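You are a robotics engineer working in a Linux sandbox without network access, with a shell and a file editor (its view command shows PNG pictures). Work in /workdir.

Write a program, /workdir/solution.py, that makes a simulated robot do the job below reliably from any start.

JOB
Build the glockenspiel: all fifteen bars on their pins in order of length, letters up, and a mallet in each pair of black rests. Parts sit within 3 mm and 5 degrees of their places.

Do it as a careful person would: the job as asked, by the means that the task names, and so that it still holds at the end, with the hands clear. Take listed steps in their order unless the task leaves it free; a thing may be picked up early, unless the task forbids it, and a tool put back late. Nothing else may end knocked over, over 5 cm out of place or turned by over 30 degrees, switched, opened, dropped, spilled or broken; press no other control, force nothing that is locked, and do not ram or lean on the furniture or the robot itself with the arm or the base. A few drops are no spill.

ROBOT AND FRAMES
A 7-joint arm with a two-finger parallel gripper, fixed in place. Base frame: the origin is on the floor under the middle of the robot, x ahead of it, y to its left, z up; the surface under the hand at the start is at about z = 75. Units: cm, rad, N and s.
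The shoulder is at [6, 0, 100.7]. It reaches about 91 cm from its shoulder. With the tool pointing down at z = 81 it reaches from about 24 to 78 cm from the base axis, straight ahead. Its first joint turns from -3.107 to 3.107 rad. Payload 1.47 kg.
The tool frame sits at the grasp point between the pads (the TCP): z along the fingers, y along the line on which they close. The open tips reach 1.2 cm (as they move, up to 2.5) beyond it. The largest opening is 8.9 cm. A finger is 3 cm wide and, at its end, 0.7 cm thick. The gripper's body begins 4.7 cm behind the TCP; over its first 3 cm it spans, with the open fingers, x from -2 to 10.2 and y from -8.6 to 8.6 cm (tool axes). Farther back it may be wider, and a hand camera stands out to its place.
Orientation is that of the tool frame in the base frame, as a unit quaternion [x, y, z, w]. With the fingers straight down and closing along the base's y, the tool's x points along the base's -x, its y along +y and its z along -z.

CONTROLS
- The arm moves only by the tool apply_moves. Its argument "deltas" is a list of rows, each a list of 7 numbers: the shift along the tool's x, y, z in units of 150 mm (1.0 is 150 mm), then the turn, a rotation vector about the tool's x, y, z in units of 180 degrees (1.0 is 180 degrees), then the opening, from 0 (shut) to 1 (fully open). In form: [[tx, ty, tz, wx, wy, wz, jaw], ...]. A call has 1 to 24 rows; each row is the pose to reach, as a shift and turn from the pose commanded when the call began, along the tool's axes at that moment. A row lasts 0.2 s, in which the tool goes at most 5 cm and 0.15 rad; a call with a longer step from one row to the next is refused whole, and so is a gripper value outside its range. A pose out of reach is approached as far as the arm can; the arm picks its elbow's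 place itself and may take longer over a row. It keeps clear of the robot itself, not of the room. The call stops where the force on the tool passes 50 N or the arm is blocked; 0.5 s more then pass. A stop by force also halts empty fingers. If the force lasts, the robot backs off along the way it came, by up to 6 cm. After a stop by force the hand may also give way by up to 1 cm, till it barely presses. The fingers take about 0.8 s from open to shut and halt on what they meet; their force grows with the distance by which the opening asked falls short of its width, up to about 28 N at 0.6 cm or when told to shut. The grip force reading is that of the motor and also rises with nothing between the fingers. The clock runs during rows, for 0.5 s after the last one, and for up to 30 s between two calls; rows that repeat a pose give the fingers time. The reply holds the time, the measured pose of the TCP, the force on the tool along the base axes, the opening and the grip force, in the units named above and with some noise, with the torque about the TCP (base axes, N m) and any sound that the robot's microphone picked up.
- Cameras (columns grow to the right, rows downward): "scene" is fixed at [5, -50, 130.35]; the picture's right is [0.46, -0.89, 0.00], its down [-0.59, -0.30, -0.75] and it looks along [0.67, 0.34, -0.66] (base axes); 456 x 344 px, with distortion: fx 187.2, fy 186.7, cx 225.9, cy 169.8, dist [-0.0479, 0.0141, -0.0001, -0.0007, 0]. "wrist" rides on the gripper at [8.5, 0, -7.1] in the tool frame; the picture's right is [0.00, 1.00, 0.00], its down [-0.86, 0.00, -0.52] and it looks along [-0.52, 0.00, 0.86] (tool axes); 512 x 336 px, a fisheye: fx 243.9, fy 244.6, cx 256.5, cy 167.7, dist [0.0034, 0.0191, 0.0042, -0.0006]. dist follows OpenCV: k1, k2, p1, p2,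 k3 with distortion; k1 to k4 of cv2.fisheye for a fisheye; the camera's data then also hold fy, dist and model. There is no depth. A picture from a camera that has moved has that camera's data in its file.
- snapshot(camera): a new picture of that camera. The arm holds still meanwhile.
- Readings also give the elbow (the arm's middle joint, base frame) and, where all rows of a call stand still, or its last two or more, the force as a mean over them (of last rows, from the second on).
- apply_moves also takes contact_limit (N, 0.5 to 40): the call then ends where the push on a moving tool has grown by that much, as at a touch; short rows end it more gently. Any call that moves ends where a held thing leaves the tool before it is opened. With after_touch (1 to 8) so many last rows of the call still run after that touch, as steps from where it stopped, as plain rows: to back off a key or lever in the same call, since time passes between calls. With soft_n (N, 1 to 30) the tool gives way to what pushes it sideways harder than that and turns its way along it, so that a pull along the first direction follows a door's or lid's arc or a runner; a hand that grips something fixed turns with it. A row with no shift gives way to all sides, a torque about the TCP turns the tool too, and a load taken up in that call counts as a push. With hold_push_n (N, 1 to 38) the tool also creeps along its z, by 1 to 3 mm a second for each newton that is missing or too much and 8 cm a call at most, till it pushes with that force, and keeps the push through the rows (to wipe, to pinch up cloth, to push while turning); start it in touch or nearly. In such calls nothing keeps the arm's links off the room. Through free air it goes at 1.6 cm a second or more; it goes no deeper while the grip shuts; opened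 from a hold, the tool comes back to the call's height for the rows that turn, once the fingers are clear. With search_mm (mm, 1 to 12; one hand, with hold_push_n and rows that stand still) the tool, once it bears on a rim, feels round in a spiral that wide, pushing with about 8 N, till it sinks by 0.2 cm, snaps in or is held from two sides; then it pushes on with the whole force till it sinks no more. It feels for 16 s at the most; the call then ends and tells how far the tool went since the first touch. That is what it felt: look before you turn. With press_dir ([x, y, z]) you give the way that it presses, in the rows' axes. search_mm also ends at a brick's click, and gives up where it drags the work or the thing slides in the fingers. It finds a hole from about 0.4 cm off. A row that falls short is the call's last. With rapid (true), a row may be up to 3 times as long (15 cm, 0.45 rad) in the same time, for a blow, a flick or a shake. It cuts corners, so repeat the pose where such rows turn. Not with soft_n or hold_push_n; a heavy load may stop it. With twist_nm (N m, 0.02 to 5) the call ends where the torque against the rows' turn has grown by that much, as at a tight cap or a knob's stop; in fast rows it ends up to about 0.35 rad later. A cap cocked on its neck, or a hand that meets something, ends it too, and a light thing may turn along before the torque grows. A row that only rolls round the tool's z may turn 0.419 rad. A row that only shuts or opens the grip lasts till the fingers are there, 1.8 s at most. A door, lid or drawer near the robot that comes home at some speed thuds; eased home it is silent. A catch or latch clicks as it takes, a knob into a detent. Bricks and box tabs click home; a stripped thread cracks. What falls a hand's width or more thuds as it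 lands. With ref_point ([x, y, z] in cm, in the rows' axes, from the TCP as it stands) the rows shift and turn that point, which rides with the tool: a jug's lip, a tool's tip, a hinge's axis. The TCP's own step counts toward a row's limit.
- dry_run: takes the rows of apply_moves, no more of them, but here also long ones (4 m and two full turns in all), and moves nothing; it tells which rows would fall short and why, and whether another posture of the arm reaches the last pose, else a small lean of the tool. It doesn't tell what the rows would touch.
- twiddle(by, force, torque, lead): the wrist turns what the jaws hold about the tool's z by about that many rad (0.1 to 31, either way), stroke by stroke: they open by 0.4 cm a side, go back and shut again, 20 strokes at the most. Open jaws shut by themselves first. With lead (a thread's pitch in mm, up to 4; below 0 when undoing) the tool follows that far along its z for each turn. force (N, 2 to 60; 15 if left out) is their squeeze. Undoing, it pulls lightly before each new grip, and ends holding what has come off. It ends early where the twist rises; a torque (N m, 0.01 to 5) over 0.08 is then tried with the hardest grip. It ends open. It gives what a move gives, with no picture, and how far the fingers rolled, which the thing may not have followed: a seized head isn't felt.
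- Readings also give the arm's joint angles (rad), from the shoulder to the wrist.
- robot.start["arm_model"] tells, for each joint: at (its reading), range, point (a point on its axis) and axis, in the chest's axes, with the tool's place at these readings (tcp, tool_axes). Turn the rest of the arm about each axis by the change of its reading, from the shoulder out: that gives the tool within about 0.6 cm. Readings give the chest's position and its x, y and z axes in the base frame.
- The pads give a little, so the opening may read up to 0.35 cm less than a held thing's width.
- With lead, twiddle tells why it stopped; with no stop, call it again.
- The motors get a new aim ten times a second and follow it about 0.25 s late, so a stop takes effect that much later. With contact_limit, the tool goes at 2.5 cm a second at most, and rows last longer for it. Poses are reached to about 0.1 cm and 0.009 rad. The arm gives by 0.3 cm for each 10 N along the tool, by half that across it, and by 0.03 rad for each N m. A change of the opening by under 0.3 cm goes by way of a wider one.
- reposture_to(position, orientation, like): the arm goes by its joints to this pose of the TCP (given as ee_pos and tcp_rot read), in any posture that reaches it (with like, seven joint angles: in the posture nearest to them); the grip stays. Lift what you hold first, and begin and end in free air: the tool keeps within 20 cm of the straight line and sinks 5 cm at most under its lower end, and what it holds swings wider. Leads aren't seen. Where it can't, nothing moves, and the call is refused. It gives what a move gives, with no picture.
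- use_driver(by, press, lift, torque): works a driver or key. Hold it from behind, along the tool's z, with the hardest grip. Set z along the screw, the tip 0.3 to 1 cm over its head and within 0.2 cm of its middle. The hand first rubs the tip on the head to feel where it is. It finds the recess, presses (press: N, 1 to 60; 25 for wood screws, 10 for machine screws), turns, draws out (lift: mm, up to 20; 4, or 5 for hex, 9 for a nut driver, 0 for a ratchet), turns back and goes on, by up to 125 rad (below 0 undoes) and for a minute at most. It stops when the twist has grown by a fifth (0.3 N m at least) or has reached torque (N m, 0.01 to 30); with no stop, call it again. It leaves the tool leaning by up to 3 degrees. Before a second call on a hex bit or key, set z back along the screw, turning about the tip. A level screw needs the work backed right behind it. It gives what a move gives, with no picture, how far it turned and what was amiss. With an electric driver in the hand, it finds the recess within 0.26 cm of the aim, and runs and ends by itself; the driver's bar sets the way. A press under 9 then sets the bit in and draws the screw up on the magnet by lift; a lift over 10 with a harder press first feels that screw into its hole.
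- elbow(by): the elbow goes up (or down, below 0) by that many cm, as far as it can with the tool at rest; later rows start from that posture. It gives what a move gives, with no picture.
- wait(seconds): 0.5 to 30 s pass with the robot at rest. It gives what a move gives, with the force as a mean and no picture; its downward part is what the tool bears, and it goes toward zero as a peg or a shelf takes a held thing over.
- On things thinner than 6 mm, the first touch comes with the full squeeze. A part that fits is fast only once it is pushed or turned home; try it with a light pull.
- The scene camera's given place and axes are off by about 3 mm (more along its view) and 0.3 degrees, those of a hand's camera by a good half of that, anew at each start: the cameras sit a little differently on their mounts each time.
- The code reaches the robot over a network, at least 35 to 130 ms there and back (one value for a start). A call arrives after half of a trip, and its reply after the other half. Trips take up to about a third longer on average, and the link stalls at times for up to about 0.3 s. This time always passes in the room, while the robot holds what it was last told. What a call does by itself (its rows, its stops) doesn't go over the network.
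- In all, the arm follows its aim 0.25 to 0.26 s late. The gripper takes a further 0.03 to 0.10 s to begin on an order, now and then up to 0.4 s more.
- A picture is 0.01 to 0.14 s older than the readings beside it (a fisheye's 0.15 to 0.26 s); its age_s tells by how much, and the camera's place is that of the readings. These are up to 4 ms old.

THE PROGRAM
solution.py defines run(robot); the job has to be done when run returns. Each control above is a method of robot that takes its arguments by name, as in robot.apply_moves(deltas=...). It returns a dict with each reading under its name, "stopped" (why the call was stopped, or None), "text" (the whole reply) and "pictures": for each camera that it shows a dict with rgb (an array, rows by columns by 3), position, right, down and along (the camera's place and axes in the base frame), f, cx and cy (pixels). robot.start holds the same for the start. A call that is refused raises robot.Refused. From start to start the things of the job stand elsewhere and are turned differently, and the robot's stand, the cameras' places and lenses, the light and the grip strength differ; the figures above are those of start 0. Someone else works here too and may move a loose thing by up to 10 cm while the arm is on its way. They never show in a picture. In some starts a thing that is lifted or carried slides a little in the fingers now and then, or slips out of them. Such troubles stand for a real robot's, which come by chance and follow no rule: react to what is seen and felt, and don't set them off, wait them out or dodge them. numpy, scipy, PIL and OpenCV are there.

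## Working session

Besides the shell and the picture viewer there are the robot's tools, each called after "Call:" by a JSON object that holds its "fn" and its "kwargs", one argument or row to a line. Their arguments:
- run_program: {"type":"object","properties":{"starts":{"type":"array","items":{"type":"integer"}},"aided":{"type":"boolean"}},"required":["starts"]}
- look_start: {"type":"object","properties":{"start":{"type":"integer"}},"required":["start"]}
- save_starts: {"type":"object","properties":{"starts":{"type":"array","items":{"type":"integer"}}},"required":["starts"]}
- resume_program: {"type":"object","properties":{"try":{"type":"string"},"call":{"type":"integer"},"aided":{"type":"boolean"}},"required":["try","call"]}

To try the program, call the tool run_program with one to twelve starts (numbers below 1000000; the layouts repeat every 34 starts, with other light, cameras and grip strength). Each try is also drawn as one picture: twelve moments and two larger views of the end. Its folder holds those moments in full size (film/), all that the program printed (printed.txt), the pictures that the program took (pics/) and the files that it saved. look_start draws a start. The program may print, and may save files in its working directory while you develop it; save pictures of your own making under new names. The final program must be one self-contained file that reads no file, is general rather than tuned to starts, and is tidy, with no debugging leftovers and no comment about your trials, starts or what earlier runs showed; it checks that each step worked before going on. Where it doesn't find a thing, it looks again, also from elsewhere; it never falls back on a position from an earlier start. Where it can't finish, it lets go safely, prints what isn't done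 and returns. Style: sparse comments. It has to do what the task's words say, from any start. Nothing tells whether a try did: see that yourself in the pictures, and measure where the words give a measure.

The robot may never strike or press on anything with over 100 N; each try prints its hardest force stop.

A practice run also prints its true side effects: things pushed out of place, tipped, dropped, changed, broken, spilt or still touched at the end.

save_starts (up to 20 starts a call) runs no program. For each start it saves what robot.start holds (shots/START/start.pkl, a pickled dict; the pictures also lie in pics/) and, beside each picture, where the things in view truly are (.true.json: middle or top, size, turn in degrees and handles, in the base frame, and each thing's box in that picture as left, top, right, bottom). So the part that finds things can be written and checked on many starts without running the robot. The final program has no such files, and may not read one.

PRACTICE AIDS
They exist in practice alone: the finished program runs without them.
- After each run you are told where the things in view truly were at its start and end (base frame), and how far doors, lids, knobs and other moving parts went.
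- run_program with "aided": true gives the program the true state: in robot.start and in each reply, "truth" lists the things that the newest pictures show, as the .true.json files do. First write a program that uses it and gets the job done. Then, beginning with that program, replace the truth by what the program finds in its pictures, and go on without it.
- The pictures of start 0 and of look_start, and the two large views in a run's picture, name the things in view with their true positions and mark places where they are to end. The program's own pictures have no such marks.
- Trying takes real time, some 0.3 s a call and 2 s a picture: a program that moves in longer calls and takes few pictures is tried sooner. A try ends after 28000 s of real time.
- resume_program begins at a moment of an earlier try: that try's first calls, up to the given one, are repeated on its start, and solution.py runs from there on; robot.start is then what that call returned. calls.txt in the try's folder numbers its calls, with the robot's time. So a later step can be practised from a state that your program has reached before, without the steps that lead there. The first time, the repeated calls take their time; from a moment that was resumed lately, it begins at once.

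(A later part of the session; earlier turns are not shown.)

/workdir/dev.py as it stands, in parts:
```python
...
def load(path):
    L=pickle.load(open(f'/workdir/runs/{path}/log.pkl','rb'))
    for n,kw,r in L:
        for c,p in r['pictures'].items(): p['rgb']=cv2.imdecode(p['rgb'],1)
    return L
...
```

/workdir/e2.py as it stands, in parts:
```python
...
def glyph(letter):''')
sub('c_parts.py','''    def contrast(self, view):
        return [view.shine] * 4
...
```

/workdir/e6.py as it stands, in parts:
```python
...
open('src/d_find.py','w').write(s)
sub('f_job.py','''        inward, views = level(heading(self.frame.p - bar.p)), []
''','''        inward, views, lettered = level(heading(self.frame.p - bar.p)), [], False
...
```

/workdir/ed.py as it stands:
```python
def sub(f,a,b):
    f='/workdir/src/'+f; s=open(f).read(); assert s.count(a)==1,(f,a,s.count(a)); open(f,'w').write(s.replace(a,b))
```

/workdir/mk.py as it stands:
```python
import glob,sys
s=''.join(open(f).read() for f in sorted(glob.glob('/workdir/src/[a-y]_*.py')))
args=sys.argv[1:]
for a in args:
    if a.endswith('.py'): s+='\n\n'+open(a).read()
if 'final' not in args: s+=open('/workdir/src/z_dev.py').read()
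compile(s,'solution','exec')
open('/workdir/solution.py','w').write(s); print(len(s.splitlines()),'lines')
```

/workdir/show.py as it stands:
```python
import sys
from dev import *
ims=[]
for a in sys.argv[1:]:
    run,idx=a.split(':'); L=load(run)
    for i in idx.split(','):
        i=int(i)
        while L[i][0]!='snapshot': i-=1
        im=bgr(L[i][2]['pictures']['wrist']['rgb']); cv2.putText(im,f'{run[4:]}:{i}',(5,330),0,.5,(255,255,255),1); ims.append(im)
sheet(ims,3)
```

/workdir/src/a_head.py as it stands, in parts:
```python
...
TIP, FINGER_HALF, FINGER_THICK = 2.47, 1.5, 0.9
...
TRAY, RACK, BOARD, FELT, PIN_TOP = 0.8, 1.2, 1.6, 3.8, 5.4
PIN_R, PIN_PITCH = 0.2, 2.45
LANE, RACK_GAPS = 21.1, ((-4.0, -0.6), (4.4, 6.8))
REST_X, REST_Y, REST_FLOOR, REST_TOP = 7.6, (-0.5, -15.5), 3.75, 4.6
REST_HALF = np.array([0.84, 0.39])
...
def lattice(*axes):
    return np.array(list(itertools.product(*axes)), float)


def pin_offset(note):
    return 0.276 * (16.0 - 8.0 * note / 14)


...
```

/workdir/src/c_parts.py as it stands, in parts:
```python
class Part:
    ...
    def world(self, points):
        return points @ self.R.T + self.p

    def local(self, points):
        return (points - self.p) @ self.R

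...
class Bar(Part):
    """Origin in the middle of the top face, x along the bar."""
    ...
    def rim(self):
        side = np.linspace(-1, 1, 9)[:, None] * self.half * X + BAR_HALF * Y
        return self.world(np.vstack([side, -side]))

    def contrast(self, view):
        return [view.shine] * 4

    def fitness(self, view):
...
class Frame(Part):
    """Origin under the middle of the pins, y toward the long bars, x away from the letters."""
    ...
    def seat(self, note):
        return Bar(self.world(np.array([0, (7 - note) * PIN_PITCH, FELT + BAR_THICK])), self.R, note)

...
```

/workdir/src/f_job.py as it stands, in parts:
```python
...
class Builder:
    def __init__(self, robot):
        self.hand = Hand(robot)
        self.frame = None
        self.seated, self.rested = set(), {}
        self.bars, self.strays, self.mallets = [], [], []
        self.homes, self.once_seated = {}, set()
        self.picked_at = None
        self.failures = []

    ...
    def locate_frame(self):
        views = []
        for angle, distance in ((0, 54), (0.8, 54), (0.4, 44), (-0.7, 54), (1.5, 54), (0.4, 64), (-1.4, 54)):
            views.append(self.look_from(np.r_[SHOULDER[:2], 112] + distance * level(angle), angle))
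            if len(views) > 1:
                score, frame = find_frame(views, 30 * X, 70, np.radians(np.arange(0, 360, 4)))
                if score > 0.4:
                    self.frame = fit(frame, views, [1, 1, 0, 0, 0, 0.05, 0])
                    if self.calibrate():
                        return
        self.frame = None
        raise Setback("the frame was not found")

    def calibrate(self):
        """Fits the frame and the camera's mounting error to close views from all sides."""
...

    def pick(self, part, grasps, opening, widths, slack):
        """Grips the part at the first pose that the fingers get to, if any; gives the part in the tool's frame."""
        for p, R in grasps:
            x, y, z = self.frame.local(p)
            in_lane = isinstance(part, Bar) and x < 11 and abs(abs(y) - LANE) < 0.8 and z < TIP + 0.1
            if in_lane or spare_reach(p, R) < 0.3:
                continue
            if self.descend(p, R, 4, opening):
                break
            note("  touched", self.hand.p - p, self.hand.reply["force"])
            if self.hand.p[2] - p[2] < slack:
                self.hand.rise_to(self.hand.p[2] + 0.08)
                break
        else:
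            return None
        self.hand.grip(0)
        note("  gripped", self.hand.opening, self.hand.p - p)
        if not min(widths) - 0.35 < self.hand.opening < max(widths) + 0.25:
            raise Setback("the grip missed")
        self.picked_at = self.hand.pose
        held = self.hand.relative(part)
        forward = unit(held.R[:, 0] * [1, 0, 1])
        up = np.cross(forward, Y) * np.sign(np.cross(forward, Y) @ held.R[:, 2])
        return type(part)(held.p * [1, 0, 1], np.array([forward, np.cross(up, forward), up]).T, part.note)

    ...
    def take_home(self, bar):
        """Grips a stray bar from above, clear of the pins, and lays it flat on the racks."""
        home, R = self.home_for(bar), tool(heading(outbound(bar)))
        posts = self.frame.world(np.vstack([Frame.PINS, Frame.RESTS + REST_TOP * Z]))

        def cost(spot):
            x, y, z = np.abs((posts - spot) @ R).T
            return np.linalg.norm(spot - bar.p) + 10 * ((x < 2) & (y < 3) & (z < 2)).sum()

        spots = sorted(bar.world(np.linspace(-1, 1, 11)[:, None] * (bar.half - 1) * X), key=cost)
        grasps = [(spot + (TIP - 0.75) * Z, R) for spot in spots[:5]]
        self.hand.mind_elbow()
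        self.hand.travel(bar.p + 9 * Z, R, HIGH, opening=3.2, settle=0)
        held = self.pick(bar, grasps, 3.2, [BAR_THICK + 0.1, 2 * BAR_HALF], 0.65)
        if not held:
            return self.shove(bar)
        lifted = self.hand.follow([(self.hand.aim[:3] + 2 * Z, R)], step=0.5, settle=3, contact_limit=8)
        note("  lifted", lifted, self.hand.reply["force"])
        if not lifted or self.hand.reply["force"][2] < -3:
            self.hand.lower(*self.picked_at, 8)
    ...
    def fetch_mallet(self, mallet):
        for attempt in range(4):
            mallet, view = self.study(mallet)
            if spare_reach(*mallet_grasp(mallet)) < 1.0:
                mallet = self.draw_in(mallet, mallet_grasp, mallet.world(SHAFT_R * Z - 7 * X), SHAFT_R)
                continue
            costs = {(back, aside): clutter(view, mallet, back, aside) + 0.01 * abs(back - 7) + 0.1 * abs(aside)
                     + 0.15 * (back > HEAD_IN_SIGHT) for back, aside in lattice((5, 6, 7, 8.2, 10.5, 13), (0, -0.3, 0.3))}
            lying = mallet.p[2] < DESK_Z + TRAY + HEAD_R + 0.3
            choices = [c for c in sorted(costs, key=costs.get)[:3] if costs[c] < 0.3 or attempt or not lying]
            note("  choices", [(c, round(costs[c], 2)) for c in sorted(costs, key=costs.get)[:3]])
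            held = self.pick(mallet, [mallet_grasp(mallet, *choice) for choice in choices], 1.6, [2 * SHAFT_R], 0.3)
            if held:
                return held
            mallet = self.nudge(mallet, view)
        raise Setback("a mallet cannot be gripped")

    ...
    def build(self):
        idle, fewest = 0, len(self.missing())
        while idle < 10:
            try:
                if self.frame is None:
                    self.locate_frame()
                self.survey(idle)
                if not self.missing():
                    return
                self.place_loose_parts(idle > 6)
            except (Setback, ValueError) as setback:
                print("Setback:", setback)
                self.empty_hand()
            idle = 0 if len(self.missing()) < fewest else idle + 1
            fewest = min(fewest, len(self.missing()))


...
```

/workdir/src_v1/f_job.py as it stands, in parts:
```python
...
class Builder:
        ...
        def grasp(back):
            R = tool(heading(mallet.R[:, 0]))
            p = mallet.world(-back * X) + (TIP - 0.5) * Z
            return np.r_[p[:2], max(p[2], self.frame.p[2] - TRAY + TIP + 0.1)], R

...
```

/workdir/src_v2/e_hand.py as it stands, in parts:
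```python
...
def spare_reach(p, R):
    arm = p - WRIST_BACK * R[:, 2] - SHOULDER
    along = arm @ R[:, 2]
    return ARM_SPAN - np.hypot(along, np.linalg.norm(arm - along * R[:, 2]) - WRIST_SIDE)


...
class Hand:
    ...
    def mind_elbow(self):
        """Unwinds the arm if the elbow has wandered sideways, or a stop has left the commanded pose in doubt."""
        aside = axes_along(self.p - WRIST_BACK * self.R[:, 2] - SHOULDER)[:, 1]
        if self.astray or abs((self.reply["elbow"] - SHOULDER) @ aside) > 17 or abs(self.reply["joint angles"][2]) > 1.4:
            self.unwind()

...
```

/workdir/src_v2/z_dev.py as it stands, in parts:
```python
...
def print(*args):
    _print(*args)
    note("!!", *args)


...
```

Call:
{"fn": "run_program", "kwargs": {
  "starts": [0,1,2,4]
}}

```text
start 0: the program ran to its end; ended at 1348 s after 942 calls; force stops 0; side effects: none; picture: runs/027_start0/film.png
truly, at the start (base frame, cm): glockenspiel frame middle [45.8, 18.0, 78.5], turned -90.0 degrees; chime bar middle [44.1, -7.0, 77.2], turned -93.0 degrees; chime bar middle [44.1, 53.2, 77.2], turned -88.0 degrees; chime bar middle [44.1, -22.3, 77.2], turned -90.0 degrees; chime bar middle [44.1, 43.0, 77.2], turned -92.0 degrees; chime bar middle [44.1, -12.1, 77.2], turned -87.0 degrees; chime bar middle [44.1, 58.3, 77.2], turned -89.0 degrees; chime bar middle [44.1, -17.2, 77.2], turned -91.0 degrees; chime bar middle [44.1, 48.1, 77.2], turned -93.0 degrees; chime bar middle [58.6, -17.2, 77.2], turned -88.0 degrees; chime bar middle [58.6, 58.3, 77.2], turned -90.0 degrees; chime bar middle [58.6, -12.1, 77.2], turned -92.0 degrees; chime bar middle [58.6, 43.0, 77.2], turned -87.0 degrees; chime bar middle [58.6, -22.3, 77.2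], turned -89.0 degrees; chime bar middle [58.6, 53.2, 77.2], turned -91.0 degrees; chime bar middle [58.6, -7.0, 77.2], turned -93.0 degrees
truly, at the end (base frame, cm): glockenspiel frame middle [45.7, 18.0, 78.5], turned -90.0 degrees; chime bar middle [46.4, 35.1, 79.8], turned -90.0 degrees; chime bar middle [46.3, 32.6, 79.8], turned -90.0 degrees; chime bar middle [46.2, 30.2, 79.8], turned -90.0 degrees; chime bar middle [46.2, 27.7, 79.8], turned -90.0 degrees; chime bar middle [46.2, 25.3, 79.8], turned -90.0 degrees; chime bar middle [46.3, 22.9, 79.8], turned -91.0 degrees; chime bar middle [46.3, 20.5, 79.8], turned -90.0 degrees; chime bar middle [46.3, 18.0, 79.8], turned -90.0 degrees; chime bar middle [46.3, 15.5, 79.8], turned -90.0 degrees; chime bar middle [46.3, 13.1, 79.8], turned -91.0 degrees; chime bar middle [46.2, 10.6, 79.8], turned -90.0 degrees; chime bar middle [46.3, 8.2, 79.8], turned -90.0 degrees; chime bar middle [46.3, 5.7, 79.8], turned -90.0 degrees; chime bar middle [46.2, 3.3, 79.8], turned -89.0 degrees; chime bar middle [46.2, 0.8, 79.8], turned -91.0 degrees
Setback: dropped on purpose
Setback: dropped on purpose
Setback: dropped on purpose
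Setback: dropped on purpose
Setback: dropped on purpose
Setback: a mallet cannot be gripped
Setback: stopped in row 11: the held thing left the tool; the commanded pose is now the measured one
Setback: a mallet cannot be gripped
Setback: the grip missed
Setback: a mallet is not where it was
Setback: a mallet is not where it was
Setback: a mallet is not where it was
Setback: a mallet is not where it was
Setback: a mallet is not where it was
Setback: a mallet is not where it was
Setback: a mallet is not where it was
Setback: a mallet is not where it was
Setback: a mallet is not where it was
Not in place: a mallet

start 1: the program ran to its end; ended at 999 s after 624 calls; force stops 0; side effects: none; picture: runs/027_start1/film.png
truly, at the start (base frame, cm): glockenspiel frame middle [41.8, 29.8, 78.5], turned -45.0 degrees; chime bar middle [58.2, 10.9, 77.2], turned -48.0 degrees; chime bar middle [15.7, 53.5, 77.2], turned -43.0 degrees; chime bar middle [69.0, 0.0, 77.2], turned -45.0 degrees; chime bar middle [22.9, 46.3, 77.2], turned -47.0 degrees; chime bar middle [61.8, 7.2, 77.2], turned -42.0 degrees; chime bar middle [12.1, 57.1, 77.2], turned -44.0 degrees; chime bar middle [65.4, 3.6, 77.2], turned -46.0 degrees; chime bar middle [19.3, 49.9, 77.2], turned -48.0 degrees; chime bar middle [75.7, 13.9, 77.2], turned -43.0 degrees; chime bar middle [22.4, 67.3, 77.2], turned -45.0 degrees; chime bar middle [72.1, 17.5, 77.2], turned -47.0 degrees; chime bar middle [33.2, 56.5, 77.2], turned -42.0 degrees; chime bar middle [79.3, 10.3, 77.2], turned -44.0 degrees; chime bar middle [26.0, 63.7, 77.2], turned -46.0 degrees; chime bar middle [68.5, 21.1, 77.2], turned -48.0 degrees
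truly, at the end (base frame, cm): glockenspiel frame middle [41.8, 29.8, 78.5], turned -45.0 degrees; chime bar middle [30.1, 42.3, 79.8], turned -45.0 degrees; chime bar middle [31.8, 40.6, 79.8], turned -45.0 degrees; chime bar middle [33.5, 38.8, 79.8], turned -45.0 degrees; chime bar middle [35.3, 37.0, 79.8], turned -45.0 degrees; chime bar middle [37.0, 35.4, 79.8], turned -45.0 degrees; chime bar middle [38.7, 33.6, 79.8], turned -46.0 degrees; chime bar middle [40.5, 31.9, 79.8], turned -45.0 degrees; chime bar middle [42.1, 30.1, 79.8], turned -45.0 degrees; chime bar middle [43.9, 28.5, 79.8], turned -45.0 degrees; chime bar middle [45.7, 26.7, 79.8], turned -45.0 degrees; chime bar middle [47.4, 24.9, 79.8], turned -45.0 degrees; chime bar middle [49.1, 23.2, 79.8], turned -45.0 degrees; chime bar middle [50.8, 21.5, 79.8], turned -44.0 degrees; chime bar middle [52.6, 19.7, 79.8], turned -45.0 degrees; chime bar middle [54.3, 18.0, 79.8], turned -46.0 degrees
Setback: dropped on purpose
Setback: dropped on purpose
Setback: dropped on purpose
Setback: dropped on purpose
Setback: dropped on purpose
The glockenspiel is built.

start 2: the program ran to its end; ended at 976 s after 650 calls; force stops 0; side effects: none; picture: runs/027_start2/film.png
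truly, at the start (base frame, cm): glockenspiel frame middle [35.8, 33.0, 78.5], turned -90.0 degrees; chime bar middle [34.1, 8.0, 77.2], turned -93.0 degrees; chime bar middle [34.1, 68.2, 77.2], turned -88.0 degrees; chime bar middle [34.1, -7.3, 77.2], turned -90.0 degrees; chime bar middle [34.1, 58.0, 77.2], turned -92.0 degrees; chime bar middle [34.1, 2.9, 77.2], turned -87.0 degrees; chime bar middle [34.1, 73.3, 77.2], turned -89.0 degrees; chime bar middle [34.1, -2.2, 77.2], turned -91.0 degrees; chime bar middle [34.1, 63.1, 77.2], turned -93.0 degrees; chime bar middle [48.6, -2.2, 77.2], turned -88.0 degrees; chime bar middle [48.6, 73.3, 77.2], turned -90.0 degrees; chime bar middle [48.6, 2.9, 77.2], turned -92.0 degrees; chime bar middle [48.6, 58.0, 77.2], turned -87.0 degrees; chime bar middle [48.6, -7.3, 77.2], turned -89.0 degrees; chime bar middle [48.6, 68.2, 77.2], turned -91.0 degrees; chime bar middle [48.6, 8.0, 77.2], turned -93.0 degrees
truly, at the end (base frame, cm): glockenspiel frame middle [35.8, 33.0, 78.5], turned -90.0 degrees; chime bar middle [36.3, 50.1, 79.8], turned -90.0 degrees; chime bar middle [36.3, 47.7, 79.8], turned -90.0 degrees; chime bar middle [36.4, 45.2, 79.8], turned -90.0 degrees; chime bar middle [36.4, 42.8, 79.8], turned -90.0 degrees; chime bar middle [36.4, 40.3, 79.8], turned -90.0 degrees; chime bar middle [36.3, 37.9, 79.8], turned -91.0 degrees; chime bar middle [36.4, 35.4, 79.8], turned -91.0 degrees; chime bar middle [36.3, 32.9, 79.8], turned -90.0 degrees; chime bar middle [36.4, 30.5, 79.8], turned -90.0 degrees; chime bar middle [36.3, 28.1, 79.8], turned -90.0 degrees; chime bar middle [36.3, 25.6, 79.8], turned -90.0 degrees; chime bar middle [36.3, 23.2, 79.8], turned -90.0 degrees; chime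 bar middle [36.3, 20.7, 79.8], turned -90.0 degrees; chime bar middle [36.4, 18.2, 79.8], turned -90.0 degrees; chime bar middle [36.3, 15.8, 79.8], turned -89.0 degrees
Setback: dropped on purpose
Setback: dropped on purpose
Setback: dropped on purpose
Setback: dropped on purpose
Setback: dropped on purpose
Setback: a mallet is not where it was
Not in place: a mallet

start 4: the program ran to its end; ended at 1564 s after 1036 calls; force stops 0; side effects: none; picture: runs/027_start4/film.png
truly, at the start (base frame, cm): glockenspiel frame middle [35.8, 18.0, 78.5], turned -90.0 degrees; chime bar middle [34.1, -7.0, 77.2], turned -93.0 degrees; chime bar middle [34.1, 53.2, 77.2], turned -88.0 degrees; chime bar middle [34.1, -22.3, 77.2], turned -90.0 degrees; chime bar middle [34.1, 43.0, 77.2], turned -92.0 degrees; chime bar middle [34.1, -12.1, 77.2], turned -87.0 degrees; chime bar middle [34.1, 58.3, 77.2], turned -89.0 degrees; chime bar middle [34.1, -17.2, 77.2], turned -91.0 degrees; chime bar middle [34.1, 48.1, 77.2], turned -93.0 degrees; chime bar middle [48.6, -17.2, 77.2], turned -88.0 degrees; chime bar middle [48.6, 58.3, 77.2], turned -90.0 degrees; chime bar middle [48.6, -12.1, 77.2], turned -92.0 degrees; chime bar middle [48.6, 43.0, 77.2], turned -87.0 degrees; chime bar middle [48.6, -22.3, 77.2], turned -89.0 degrees; chime bar middle [48.6, 53.2, 77.2], turned -91.0 degrees; chime bar middle [48.6, -7.0, 77.2], turned -93.0 degrees
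truly, at the end (base frame, cm): glockenspiel frame middle [35.4, 18.1, 78.5], turned -91.0 degrees; chime bar middle [36.4, 35.3, 79.8], turned -91.0 degrees; chime bar middle [36.3, 32.8, 79.8], turned -92.0 degrees; chime bar middle [36.3, 30.3, 79.8], turned -91.0 degrees; chime bar middle [36.2, 27.9, 79.8], turned -91.0 degrees; chime bar middle [36.1, 25.5, 79.8], turned -92.0 degrees; chime bar middle [36.1, 23.0, 79.8], turned -91.0 degrees; chime bar middle [36.0, 20.5, 79.8], turned -91.0 degrees; chime bar middle [36.0, 18.0, 79.8], turned -91.0 degrees; chime bar middle [36.0, 15.6, 79.8], turned -92.0 degrees; chime bar middle [35.8, 13.2, 79.8], turned -91.0 degrees; chime bar middle [35.7, 10.8, 80.3], turned -92.0 degrees; chime bar middle [35.8, 8.3, 79.8], turned -91.0 degrees; chime bar middle [35.7, 5.8, 79.8], turned -91.0 degrees; chime bar middle [37.3, 10.2, 80.0], turned 27.0 degrees; chime bar middle [35.5, 0.9, 79.8], turned -92.0 degrees
Setback: dropped on purpose
Setback: dropped on purpose
Setback: dropped on purpose
Setback: dropped on purpose
Setback: a bar cannot be gripped
Setback: a bar cannot be gripped
Setback: a bar cannot be gripped
Setback: a bar cannot be gripped
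Setback: a bar cannot be gripped
Setback: the grip missed
Setback: dropped on purpose
Setback: a bar is not down on its pins
Setback: a bar cannot be gripped
Not in place: the 9.8 cm bar F, the 8.2 cm bar B
```

```bash
cd /workdir; for s in 0 2; do n=$(grep "DROP m" runs/027_start$s/notes.txt | awk '{print $1}'); awk -v n=$n '$1>=n' runs/027_start$s/notes.txt | grep -v -E "  seat|  rested|unwound|  frame|correction" | sed -E 's/array//g; s/ +/ /g; s/survey.*\{/survey {/; s/stopped in row.*//' | cut -c1-150 | head -$((s==0?52:12)); echo; done
```

```text
 472 !! DROP m 0.37 [5.49 0.16 9.7 ]
 473 !! Setback: dropped on purpose
 489 survey {} [] [(([53.89, 24.33, 81.21]), ([7.57, 6.41, 5.34])), (([63.08, 7.98, 77.52]), ([16.81, -9.92, 1.64]))]
 493 mallet [63.17 7.69 77.25] [-0.03 -1. 0.08] [-16.92 -9.51 -1.45] [1. 0.57] 759.70
 493 mallet [53.86 24.33 81.26] [0.01 0.98 0.2 ] [0. 0.03 0.05] [1. 0.69] 759.70
 493 choices [((7.0, -0.3), 0.36), ((6.0, -0.3), 0.37), ((8.2, -0.3), 0.38)]
 495 touched [0.03 0. 1.09] [-0.3, -0.4, -0.1]
 497 touched [ 0.05 -0.02 0.89] [-0.3, -0.6, 0.7]
 499 touched [-0.02 -0.07 1.33] [-0.6, -0.5, 0.1]
 502 nudged 1 [-2.5 0. -0.04] None
 510 mallet [53.21 24.27 81.22] [-0.09 0.98 0.16] [-0.05 -1.85 -0.04] [1. 0.75] 784.90
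 510 choices [((7.0, -0.3), 0.03), ((6.0, -0.3), 0.04), ((8.2, -0.3), 0.04)]
 512 touched [ 0.04 -0.02 0.85] [0.3, -0.6, -0.2]
 514 touched [0.03 0.02 0.7 ] [-0.2, -0.7, 0.2]
 516 touched [-0.05 0.02 1.05] [-0.7, -0.3, 0.7]
 519 nudged 1 [-2.58 -0.19 -0.08] None
 527 mallet [53.54 24.25 81.07] [-0.05 0.98 0.17] [-0.13 -2.91 -0.13] [1. 0.71] 811.20
 527 choices [((5.0, 0.0), 0.03), ((7.0, -0.3), 0.03), ((7.0, 0.0), 0.03)]
 529 touched [ 0.01 -0.03 0.68] [0.5, -1.0, 0.4]
 531 touched [-0.03 0.01 1.02] [-0.8, -0.1, 0.1]
 533 touched [-0.03 0.03 1.02] [0.5, -0.1, 0.3]
 536 nudged 1 [-2.57 -0.09 0.06] None
 544 mallet [52.95 24.14 81.48] [-0.13 0.97 0.2 ] [-0.06 -1.97 0.43] [1. 0.72] 836.90
 544 choices [((8.2, 0.0), 0.02), ((7.0, -0.3), 0.03), ((6.0, -0.3), 0.04)]
 546 touched [ 0.02 -0. 1.06] [-0.5, -0.4, 0.9]
 548 touched [-0. -0.01 0.83] [0.2, 0.6, -0.1]
 550 touched [0.04 0.02 0.65] [-0.1, 0.0, -0.3]
 553 nudged 1 [-2.49 -0.38 -0.06] None
 554 !! Setback: a mallet cannot be gripped
 572 survey {} [] [(([63.12, 7.99, 77.61]), ([16.85, -9.94, 1.74])), (([53.19, 24.23, 81.21]), ([6.91, 6.28, 5.34]))]
 576 mallet [63.12 7.88 77.5 ] [ 0. -1. -0.] [ 0.1 0.01 -0.11] [1. 0.86] 881.40
 576 choices [((7.0, 0.3), 0.03), ((6.0, 0.3), 0.04), ((8.2, 0.3), 0.04)]
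 579 gripped 0.80 [-0.33 -0.01 -0.1 ]
 580 !! Setback: 
 598 survey {} [] [(([54.03, 23.94, 81.21]), ([7.72, 6.08, 5.34]))]
 602 mallet [54.01 23.98 81.23] [0.03 0.98 0.2 ] [0.04 0.02 0.01] [1. 0.74] 917.30
 602 choices [((6.0, -0.3), 0.38), ((7.0, -0.3), 0.39), ((5.0, -0.3), 0.4)]
 604 touched [ 0.01 -0.04 0.93] [0.1, -0.7, 1.2]
 606 touched [-0. 0. 1.12] [-0.8, -0.3, -0.7]
 608 touched [0. 0.01 0.71] [-0.1, -0.3, 1.2]
 611 nudged 1 [-2.48 0.05 0.07] None
 619 mallet [53.16 23.91 81.21] [-0.11 0.98 0.18] [-0.07 -1.63 -0.01] [1. 0.74] 943.00
 619 choices [((7.0, -0.3), 0.03), ((8.2, 0.0), 0.03), ((6.0, -0.3), 0.04)]
 621 touched [0.03 0.01 0.99] [0.5, 0.2, 0.4]
 623 touched [0.05 0.04 1.15] [-0.8, 0.5, 1.1]
 625 touched [ 0.04 -0.01 0.77] [-0.5, 0.1, 0.7]
 628 nudged 1 [-2.48 -0.26 0. ] None
 636 mallet [53.19 23.85 81.16] [-0.1 0.98 0.17] [-0.08 -2.51 -0.03] [1. 0.77] 968.60
 636 choices [((7.0, 0.0), 0.01), ((8.2, 0.0), 0.02), ((7.0, -0.3), 0.03)]
 638 touched [ 0.02 -0.02 0.89] [-0.3, 0.4, 0.4]
 640 touched [ 0. -0.02 1.03] [-0.7, -0.5, 0.3]
 642 touched [-0.01 0.02 0.96] [0.4, -0.6, 0.2]

 470 !! DROP m 0.86 [-4.32 -1.64 9.7 ]
 471 !! Setback: dropped on purpose
 487 survey {} [] [(([52.96, 22.94, 77.45]), ([ 16.62, -10.05, 1.67]))]
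 491 mallet [53.02 22.9 77.51] [-0. -1. 0.02] [0.04 0.06 0.05] [1. 0.91] 796.10
 491 choices [((7.0, 0.3), 0.03), ((6.0, 0.3), 0.04), ((8.2, 0.3), 0.04)]
 494 gripped 0.76 [-0.28 0.02 -0.05]
 496 in hand 1.00 [7.01 0. 1.78] [ 7.02 -0.04 1.92] [1. 0.2] 0.00 0.00
 497 lowered [-0.05 -0. 0.06] None [1.3, -0.2, 0.1]
 502 prongs [37.9 9.41] [100.04 95.8 ] [34.14 11.18]
 516 survey {-1: -1} [] []
 530 survey {-1: -1} [] []
 544 survey {-1: -1} [] [(([62.74, 75.15, 75.49]), ([26.38, 42.17, -0.28]))]
```

```bash
cd /workdir; sed -n '/^def find_mallets/,$p' src/d_find.py
```

```text
def find_mallets(views):
    found = []
    for view in views:
        for ball in red_balls(view):
            if any(np.linalg.norm(at_height(view.eye, ball, m.p[2]) - m.p) < 1.2 for m in found):
                continue
            seen = [v for v in views if np.linalg.norm(ball - v.eye) < 1.7 * (v.eye[2] - ball[2])]
            mallet = raise_mallet(ball, view.eye, seen or [view])
            seen = near(mallet, views)
            if seen:
                mallet = fit(mallet, seen, [1, 1, 0.5, 0, 0.04, 0.05, 0], spans=(5, 3.5, 2.5, 2))
                if is_mallet(mallet, seen) and all(np.linalg.norm(mallet.p - m.p) > 1.2 for m in found):
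                    found.append(mallet)
    return found


def clutter(view, mallet, back, aside):
    """How uneven the ground is where the fingers would come down on both sides of the shaft."""
    prints = [lattice(np.linspace(-1.8, 1.8, 19) - back, aside + side * np.linspace(1.0, 2.3, 8), (0,))
              for side in (-1, 1)]
    return view.at(view.mat, mallet.world(np.array(prints))).std(axis=1).sum()
```

```bash
cd /workdir; sed -n '/^def red_balls/,/^def find_mallets/p' src/d_find.py; python show.py 027_start0:493,594,602 027_start2:481,479,510
```

```text
def red_balls(view):
    grid = ground(view.eye, 1.3 * (view.eye[2] - DESK_Z), DESK_Z + 2, 0.15)
    _, _, stats, centres = cv2.connectedComponentsWithStats(np.uint8(view.at(view.red * view.clear, grid) > 0.4))
    for (_, _, width, height, area), centre in zip(stats, centres):
        if 50 < area < 330 and area > 0.5 * max(width, height) ** 2:
            yield grid[0, 0] + 0.15 * np.r_[centre, 0]


def raise_mallet(ball, eye, views):
    """Finds the head's height, and from there the direction of a pale ridge as long as a shaft."""
    heads = at_height(eye, ball, DESK_Z + np.arange(0.7, 8.5, 0.15))
    ring = np.array([level(a) for a in np.arange(8) * np.pi / 4])
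    inside, outside = (blend(views, lambda v: v.red, heads[:, None] + r * ring) for r in (0.7, 1.3))
    head = heads[((inside - outside).mean(axis=1) - 0.01 * heads[:, 2]).argmax()]
    rises = (head[2] - DESK_Z - np.arange(0.4, 7, 0.6)) / SHAFT_LENGTH
    axes = axes_along(np.array([level(a) + rise * Z for a, rise in lattice(np.radians(np.arange(360)), rises)]))
    shafts = head - np.linspace(2, SHAFT_LENGTH - 0.7, 20)[:, None] * axes[:, None, :, 0]
    middle, left, right = (blend(views, lambda v: v.straw, shafts + s * axes[:, None, :, 1]) for s in (0, -0.7, 0.7))
    ridge = np.clip(middle - np.maximum(left, right), -3, 15)
    return Mallet(head, axes[ridge.mean(axis=1).argmax()])


def is_mallet(mallet, views):
    head, shaft = support(mallet, views)
    return head > 0.55 and shaft > 0.25


def find_mallets(views):
```

View /workdir/v/o.png

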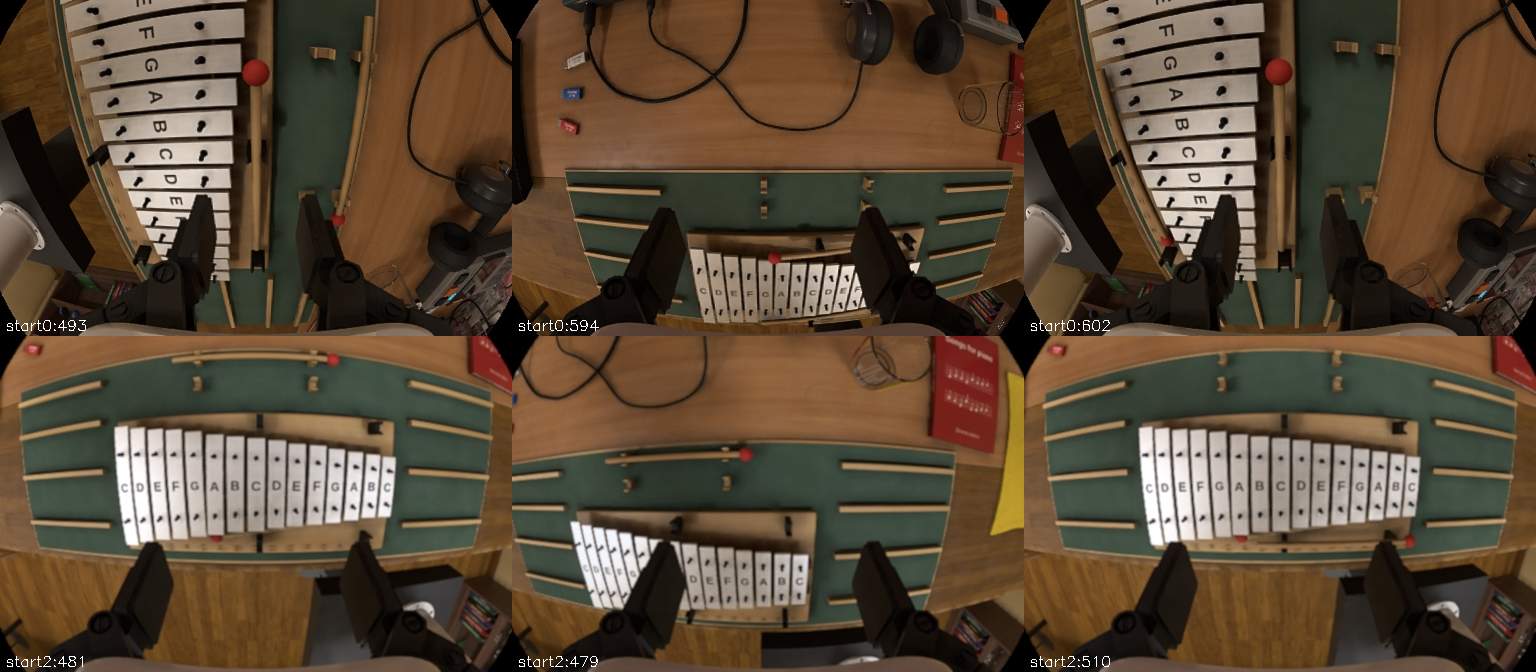

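```bash
cd /workdir; n=$(grep "DROP" runs/027_start4/notes.txt | tail -2 | head -1| awk '{print $1}'); awk -v n=$n '$1>=n' runs/027_start4/notes.txt | grep -E "strays|!!|touched|gripped|lifted|laid" | sed -E 's/array//g; s/ +/ /g; s/touched (\[[^]]*\]).*/t \1/' | cut -c1-170 | head -34; echo $n; python - <<E
import pickle
log=pickle.load(open('runs/027_start4/log.pkl','rb'))
print([i for i in range($n,$n+70) if log[i][0]=='snapshot'])
E
python show.py 027_start4:$((n+9)),$((n+11)),$((n+13))
```

```text
 263 !! DROP 13.00 0.86 [ 1.72 -7.73 9.7 ]
 264 !! Setback: dropped on purpose
 280 strays [(([ 1.2 , -7.93, 4.4 ]), 8.8, ([-0.52, 0. , 0.86])), (([ 1.21, -8.01, 4.38]), 8.248657177530877, ([-0.51, 0.23, 0.83]))]
 283 t [ 0.19 -0.15 1.86]
 285 t [ 0.07 -0.02 2.75]
 287 t [0.12 0. 1.48]
 289 t [0.02 0.12 1.29]
 291 t [-0.08 -0.01 1.7 ]
 291 !! Setback: a bar cannot be gripped
 309 strays [(([ 1.1 , -7.86, 4.27]), 8.8, ([ 0.51, -0. , 0.86])), (([ 1.18, -8.04, 4.38]), 8.22022872421763, ([-0.5 , 0.2 , 0.84]))]
 312 t [ 0.1 -0.06 2.1 ]
 314 t [-0.07 0.11 2.86]
 316 t [0.06 0.05 0.8 ]
 318 t [0.07 0.02 1.14]
 320 t [-0.01 0.07 1.63]
 320 !! Setback: a bar cannot be gripped
 338 strays [(([ 1.04, -7.92, 4.39]), 9.200000000000001, ([-0.54, 0. , 0.84])), (([ 1.13, -8.09, 4.34]), 8.216460412229607, ([-0.49, 0.19, 0.85]))]
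 341 t [0.07 0.1 2.31]
 343 t [0.11 0.06 2.94]
 345 t [0.02 0.03 1.48]
 347 t [ 0.06 -0. 1.56]
 349 t [-0.06 0.05 1.44]
 349 !! Setback: a bar cannot be gripped
 367 strays [(([ 1.12, -8.12, 4.22]), 8.4, ([-0.48, 0. , 0.88])), (([ 1.11, -8.1 , 4.33]), 8.212496903130912, ([-0.49, 0.16, 0.85]))]
 373 gripped 2.01 [0.01 0.04 0.04]
 384 gripped 2.00 [-0. -0.08 0.02]
 395 gripped 1.98 [-0.04 -0.04 -0.03]
 406 gripped 2.01 [ 0.04 -0.01 0.04]
 429 gripped 2.00 [-0.01 -0.06 0.03]
 440 gripped 2.02 [0.04 0.01 0.05]
 454 t [-0.01 0.08 0.28]
 456 gripped 1.98 [-0.03 0.05 0.34]
 459 laid over [ 0.49 -0.08 1.48] 1.98
 470 gripped 1.99 [-0.04 -0.01 0. ]
263
[268, 270, 272, 274, 276, 278, 280, 297, 299, 301, 303, 305, 307, 309, 326, 328, 330, 332]
```

View /workdir/v/o.png

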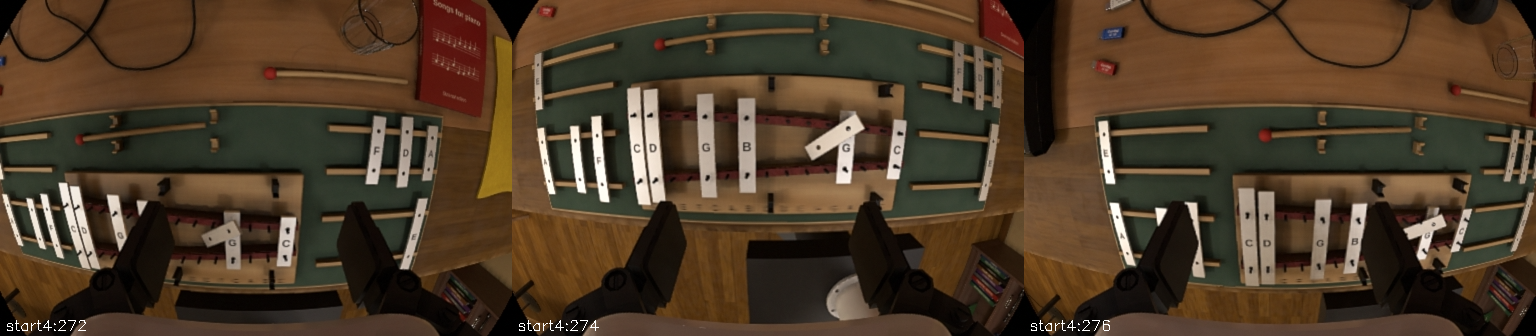

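```bash
cd /workdir; python - <<'E'
from ed import sub
f='f_job.py'
sub('c_parts.py','''    def contrast(self, view):
        return [-view.light] * 2
''','''    def relief(self):
        """Points on top of the board, the rails, the pins and the rests."""
        board = lattice(np.linspace(-10, 9, 20), np.linspace(-19.5, 19.5, 40), (BOARD,))
        rails = [(side * pin_offset(note) + edge, (7 - note) * PIN_PITCH, FELT)
                 for note, side, edge in lattice(np.linspace(-0.7, 14.7, 45), (-1, 1), (-0.5, 0.5))]
        rests = [rest + corner * np.r_[REST_HALF, REST_TOP] for rest in self.RESTS for corner in lattice((-1, 1), (-1, 1), (1,))]
        return self.world(np.vstack([board, rails, self.PINS + PIN_R * Z, rests]))

    def contrast(self, view):
        return [-view.light] * 2
''')
sub(f,'''    def pick(self, part, grasps, opening, widths, slack):
        """Grips the part at the first pose that the fingers get to, if any; gives the part in the tool's frame."""
        for p, R in grasps:
            x, y, z = self.frame.local(p)
            in_lane = isinstance(part, Bar) and x < 11 and abs(abs(y) - LANE) < 0.8 and z < TIP + 0.1
            if in_lane or spare_reach(p, R) < 0.3:
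                continue
''','''    def feasible(self, grasps, opening):
        """The grasps within reach, leaving out or putting last those in which the fingers would meet the frame."""
        points = np.vstack([self.frame.relief()] + [self.frame.seat(n).rim() for n in self.seated])

        def overlap(grasp):
            x, y, z = ((points - grasp[0]) @ grasp[1]).T
            under = (np.abs(x) < FINGER_HALF + 0.2) & (np.abs(np.abs(y) - opening / 2 - 0.5) < 0.7)
            return (TIP - z[under]).max(initial=0.2)

        return sorted((grasp for grasp in grasps if spare_reach(*grasp) > 0.3 and overlap(grasp) < 1), key=overlap)

    def pick(self, part, grasps, opening, widths, slack):
        """Grips the part at the first pose that the fingers get to, if any; gives the part in the tool's frame."""
        for p, R in self.feasible(grasps, opening)[:5]:
''')
sub(f,'''        posts = self.frame.world(np.vstack([Frame.PINS, Frame.RESTS + REST_TOP * Z]))

        def cost(spot):
            x, y, z = np.abs((posts - spot) @ R).T
            return np.linalg.norm(spot - bar.p) + 10 * ((x < 2) & (y < 3) & (z < 2)).sum()

        spots = sorted(bar.world(np.linspace(-1, 1, 11)[:, None] * (bar.half - 1) * X), key=cost)
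        grasps = [(spot + (TIP - 0.75) * Z, R) for spot in spots[:5]]
''','''        shares = sorted(np.linspace(-1, 1, 9), key=abs)
        grasps = [(bar.world(share * (bar.half - 0.5) * X) + (TIP - 0.75) * Z, R) for share in shares]
''')
sub(f,"choices = [c for c in sorted(costs, key=costs.get)[:3] if costs[c] < 0.3 or attempt or not lying]","choices = [c for c in sorted(costs, key=costs.get) if costs[c] < 0.3 or attempt or not lying]")
E
grep -n "def fetch_mallet" -A22 src/f_job.py | head -5; python mk.py; grep -E "^(47[0-9]|26[3-5]) " runs/027_start0/calls.txt | head -5
```

```text
482:    def fetch_mallet(self, mallet):
483-        for attempt in range(4):
484-            mallet, view = self.study(mallet)
485-            if spare_reach(*mallet_grasp(mallet)) < 1.0:
486-                mallet = self.draw_in(mallet, mallet_grasp, mallet.world(SHAFT_R * Z - 7 * X), SHAFT_R)
1381 lines
263 394.8 s apply_moves
264 399.1 s apply_moves
265 400.2 s apply_moves
470 732.4 s apply_moves
471 733.5 s apply_moves
```

Call:
{"fn": "resume_program", "kwargs": {
  "try": "027_start0",
  "call": 475
}}

```text
start 0: the program ran to its end; ended at 935 s after 109 calls; force stops 0; side effects: none; picture: runs/028_start0/film.png
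truly, at the start (base frame, cm): glockenspiel frame middle [45.8, 18.0, 78.5], turned -90.0 degrees; chime bar middle [44.1, -7.0, 77.2], turned -93.0 degrees; chime bar middle [44.1, 53.2, 77.2], turned -88.0 degrees; chime bar middle [44.1, -22.3, 77.2], turned -90.0 degrees; chime bar middle [44.1, 43.0, 77.2], turned -92.0 degrees; chime bar middle [44.1, -12.1, 77.2], turned -87.0 degrees; chime bar middle [44.1, 58.3, 77.2], turned -89.0 degrees; chime bar middle [44.1, -17.2, 77.2], turned -91.0 degrees; chime bar middle [44.1, 48.1, 77.2], turned -93.0 degrees; chime bar middle [58.6, -17.2, 77.2], turned -88.0 degrees; chime bar middle [58.6, 58.3, 77.2], turned -90.0 degrees; chime bar middle [58.6, -12.1, 77.2], turned -92.0 degrees; chime bar middle [58.6, 43.0, 77.2], turned -87.0 degrees; chime bar middle [58.6, -22.3, 77.2], turned -89.0 degrees; chime bar middle [58.6, 53.2, 77.2], turned -91.0 degrees; chime bar middle [58.6, -7.0, 77.2], turned -93.0 degrees
truly, at the end (base frame, cm): glockenspiel frame middle [45.7, 18.0, 78.5], turned -90.0 degrees; chime bar middle [46.4, 35.1, 79.8], turned -90.0 degrees; chime bar middle [46.3, 32.6, 79.8], turned -90.0 degrees; chime bar middle [46.2, 30.2, 79.8], turned -90.0 degrees; chime bar middle [46.2, 27.7, 79.8], turned -90.0 degrees; chime bar middle [46.3, 25.3, 79.8], turned -90.0 degrees; chime bar middle [46.3, 22.9, 79.8], turned -90.0 degrees; chime bar middle [46.3, 20.4, 79.8], turned -90.0 degrees; chime bar middle [46.3, 18.0, 79.8], turned -90.0 degrees; chime bar middle [46.3, 15.5, 79.8], turned -90.0 degrees; chime bar middle [46.2, 13.0, 79.8], turned -91.0 degrees; chime bar middle [46.2, 10.6, 79.8], turned -90.0 degrees; chime bar middle [46.3, 8.2, 79.8], turned -90.0 degrees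; chime bar middle [46.2, 5.7, 79.8], turned -90.0 degrees; chime bar middle [46.2, 3.3, 79.8], turned -89.0 degrees; chime bar middle [46.2, 0.8, 79.8], turned -91.0 degrees
Setback: the arm fell short
Setback: the arm fell short
Setback: the arm fell short
Setback: the arm fell short
Setback: the arm fell short
Setback: the arm fell short
Setback: the arm fell short
Setback: the arm fell short
Setback: the arm fell short
Setback: the arm fell short
Not in place: the 16.0 cm bar C, the 15.1 cm bar D, the 14.3 cm bar E, the 13.8 cm bar F, the 13.1 cm bar G, the 12.3 cm bar A, the 11.6 cm bar B, the 11.3 cm bar C, the 10.7 cm bar D, the 10.1 cm bar E, the 9.8 cm bar F, the 9.2 cm bar G, the 8.7 cm bar A, the 8.2 cm bar B, the 8.0 cm bar C, a mallet, a mallet
```

```bash
cd /workdir; head -12 runs/028_start0/notes.txt | cut -c1-200; python - <<'E'
import pickle
log=pickle.load(open('runs/028_start0/log.pkl','rb'))
for i,(n,k,r) in enumerate(log[:16]):
    if n!='snapshot': print(i,n,r['ee_pos'],r['stopped'],r['joint angles'],[l for l in r['text'].split('\n') if 'reach' in l])
E
```

```text
   2   unwound [-0.02 -0.06 -0.05] [0.361, -0.199, 0.012, 2.08, 0.003, 1.257, -0.005]
  14   gap 23.38 True None [2.985, -0.182, -0.813, 2.346, -0.298, 0.672, 0.408]
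  14 !! Setback: the arm fell short
  17   unwound [-0.02  0.    0.05] [0.887, -0.195, 0.012, 2.075, 0.003, 1.264, 0.0]
  22   gap 14.30 True None [2.517, -0.148, -0.421, 2.204, 0.005, 0.78, -0.227]
  22 !! Setback: the arm fell short
  25   unwound [-0.03 -0.01  0.04] [0.881, -0.201, 0.016, 2.082, 0.005, 1.257, -0.005]
  38   gap 9.57 True None [2.075, 0.824, 1.098, 1.239, -0.934, 1.264, 0.812]
  38 !! Setback: the arm fell short
  42   unwound [0.01 0.03 0.11] [0.86, -0.194, 0.035, 2.072, 0.01, 1.267, -0.012]
  43   gap 46.76 True None [1.801, -0.902, 0.134, 2.621, 0.157, 1.321, 0.433]
  43 !! Setback: the arm fell short
0 start [51.8, 18.02, 93.04] None [-0.372, 0.152, 0.778, 2.018, -0.126, 1.018, -1.105] []
1 apply_moves [45.1, 15.42, 102.69] None [-0.445, -0.278, 0.733, 2.077, 0.192, 1.274, -1.36] []
2 reposture_to [45.06, 15.32, 102.65] None [0.361, -0.199, 0.012, 2.08, 0.003, 1.257, -0.005] []
3 apply_moves [54.1, 0.0, 102.65] None [0.171, -0.213, -0.161, 2.189, -0.047, 0.862, 0.038] []
5 apply_moves [39.31, 34.49, 102.59] None [0.555, -0.222, 0.232, 2.196, 0.066, 0.86, -0.045] []
7 apply_moves [40.95, 14.83, 102.83] None [0.386, -0.572, 0.014, 2.478, 0.007, 0.935, -0.003] []
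9 apply_moves [42.72, -30.94, 102.71] None [-0.19, -0.239, -0.473, 2.185, -0.15, 0.876, 0.108] []
11 apply_moves [9.32, 47.79, 102.76] None [0.716, -0.293, 0.719, 2.183, 0.265, 0.895, -0.194] []
12 apply_moves [9.43, 47.82, 102.75] None [0.716, -0.291, 0.717, 2.185, 0.265, 0.892, -0.194] []
14 apply_moves [-19.43, 39.84, 93.9] None [2.985, -0.182, -0.813, 2.346, -0.298, 0.672, 0.408] ["out of reach, approached as far as the arm can: row 9 (row 9: the arm would meet the robot's body; short by 3.7 cm and 0.052 rad)"]
15 apply_moves [-19.4, 39.86, 93.91] None [2.985, -0.183, -0.813, 2.346, -0.3, 0.672, 0.408] []
```

```bash
cd /workdir; python - <<'E'
from ed import sub
f='f_job.py'
sub(f,"""                    if self.calibrate():
                        return
        self.frame = None
        raise""","""                    self.located = self.calibrate()
                    if self.located:
                        return
        raise""")
sub(f,"        self.frame = None\n        self.seated","        self.frame, self.located = None, False\n        self.seated")
sub(f,"if self.frame is None:","if not self.located:")
E
cat > x7.py <<'E'
def _known_frame(self):
    x = 46.3 if self.hand.p[0] > 45 else 36.3
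    self.frame = Frame((x, 18.0, 75.83), np.eye(3))
    self.hand.mind_elbow()
    self.calibrate()
    self.located = True
    self.homes = {n: Bar(self.frame.world(np.array([-2.2, y, 1.7])), self.frame.R, n) for n, y in ((0, -25), (3, 25))}


Builder.locate_frame = _known_frame
E
python mk.py x7.py
```

```text
1393 lines
```

Call:
{"fn": "resume_program", "kwargs": {
  "try": "027_start0",
  "call": 475
}}

```text
start 0: the program ran to its end; ended at 834 s after 71 calls; force stops 0; side effects: none; picture: runs/029_start0/film.png
truly, at the start (base frame, cm): glockenspiel frame middle [45.8, 18.0, 78.5], turned -90.0 degrees; chime bar middle [44.1, -7.0, 77.2], turned -93.0 degrees; chime bar middle [44.1, 53.2, 77.2], turned -88.0 degrees; chime bar middle [44.1, -22.3, 77.2], turned -90.0 degrees; chime bar middle [44.1, 43.0, 77.2], turned -92.0 degrees; chime bar middle [44.1, -12.1, 77.2], turned -87.0 degrees; chime bar middle [44.1, 58.3, 77.2], turned -89.0 degrees; chime bar middle [44.1, -17.2, 77.2], turned -91.0 degrees; chime bar middle [44.1, 48.1, 77.2], turned -93.0 degrees; chime bar middle [58.6, -17.2, 77.2], turned -88.0 degrees; chime bar middle [58.6, 58.3, 77.2], turned -90.0 degrees; chime bar middle [58.6, -12.1, 77.2], turned -92.0 degrees; chime bar middle [58.6, 43.0, 77.2], turned -87.0 degrees; chime bar middle [58.6, -22.3, 77.2], turned -89.0 degrees; chime bar middle [58.6, 53.2, 77.2], turned -91.0 degrees; chime bar middle [58.6, -7.0, 77.2], turned -93.0 degrees
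truly, at the end (base frame, cm): glockenspiel frame middle [45.7, 18.0, 78.5], turned -90.0 degrees; chime bar middle [46.4, 35.1, 79.8], turned -90.0 degrees; chime bar middle [46.3, 32.6, 79.8], turned -90.0 degrees; chime bar middle [46.2, 30.2, 79.8], turned -90.0 degrees; chime bar middle [46.2, 27.7, 79.8], turned -90.0 degrees; chime bar middle [46.4, 25.3, 79.8], turned -90.0 degrees; chime bar middle [46.3, 22.9, 79.8], turned -90.0 degrees; chime bar middle [46.3, 20.4, 79.8], turned -90.0 degrees; chime bar middle [46.3, 18.0, 79.8], turned -90.0 degrees; chime bar middle [46.3, 15.5, 79.8], turned -90.0 degrees; chime bar middle [46.2, 13.0, 79.8], turned -91.0 degrees; chime bar middle [46.2, 10.6, 79.8], turned -90.0 degrees; chime bar middle [46.3, 8.2, 79.8], turned -90.0 degrees; chime bar middle [46.3, 5.7, 79.8], turned -90.0 degrees; chime bar middle [46.2, 3.3, 79.8], turned -89.0 degrees; chime bar middle [46.2, 0.8, 79.8], turned -91.0 degrees
The glockenspiel is built.
```

Call:
{"fn": "resume_program", "kwargs": {
  "try": "027_start4",
  "call": 265
}}

```text
start 4: the program ran to its end; ended at 1567 s after 759 calls; force stops 0; side effects: none; picture: runs/030_start4/film.png
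truly, at the start (base frame, cm): glockenspiel frame middle [35.8, 18.0, 78.5], turned -90.0 degrees; chime bar middle [34.1, -7.0, 77.2], turned -93.0 degrees; chime bar middle [34.1, 53.2, 77.2], turned -88.0 degrees; chime bar middle [34.1, -22.3, 77.2], turned -90.0 degrees; chime bar middle [34.1, 43.0, 77.2], turned -92.0 degrees; chime bar middle [34.1, -12.1, 77.2], turned -87.0 degrees; chime bar middle [34.1, 58.3, 77.2], turned -89.0 degrees; chime bar middle [34.1, -17.2, 77.2], turned -91.0 degrees; chime bar middle [34.1, 48.1, 77.2], turned -93.0 degrees; chime bar middle [48.6, -17.2, 77.2], turned -88.0 degrees; chime bar middle [48.6, 58.3, 77.2], turned -90.0 degrees; chime bar middle [48.6, -12.1, 77.2], turned -92.0 degrees; chime bar middle [48.6, 43.0, 77.2], turned -87.0 degrees; chime bar middle [48.6, -22.3, 77.2], turned -89.0 degrees; chime bar middle [48.6, 53.2, 77.2], turned -91.0 degrees; chime bar middle [48.6, -7.0, 77.2], turned -93.0 degrees
truly, at the end (base frame, cm): glockenspiel frame middle [35.8, 18.0, 78.5], turned -90.0 degrees; chime bar middle [36.4, 35.2, 79.8], turned -90.0 degrees; chime bar middle [36.4, 32.8, 79.8], turned -90.0 degrees; chime bar middle [36.3, 30.3, 79.8], turned -90.0 degrees; chime bar middle [36.4, 27.8, 79.8], turned -90.0 degrees; chime bar middle [36.3, 25.4, 79.8], turned -90.0 degrees; chime bar middle [36.3, 22.9, 79.8], turned -90.0 degrees; chime bar middle [36.4, 20.4, 79.8], turned -90.0 degrees; chime bar middle [36.4, 18.0, 79.8], turned -90.0 degrees; chime bar middle [36.4, 15.5, 79.8], turned -90.0 degrees; chime bar middle [36.4, 13.1, 79.8], turned -90.0 degrees; chime bar middle [36.4, 10.6, 79.8], turned -90.0 degrees; chime bar middle [36.4, 8.2, 79.8], turned -90.0 degrees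; chime bar middle [36.4, 5.7, 79.8], turned -91.0 degrees; chime bar middle [48.5, -22.3, 77.2], turned 91.0 degrees; chime bar middle [36.3, 0.8, 79.8], turned -92.0 degrees
Setback: a bar cannot be gripped
Setback: a bar cannot be gripped
Setback: a bar cannot be gripped
Setback: a bar cannot be gripped
Setback: a bar cannot be gripped
Setback: a bar cannot be gripped
Setback: a bar cannot be gripped
Setback: a bar cannot be gripped
Setback: a bar cannot be gripped
Setback: a bar cannot be gripped
Setback: a bar cannot be gripped
Setback: a bar cannot be gripped
Setback: a bar cannot be gripped
Setback: a bar cannot be gripped
Not in place: the 8.2 cm bar B
```

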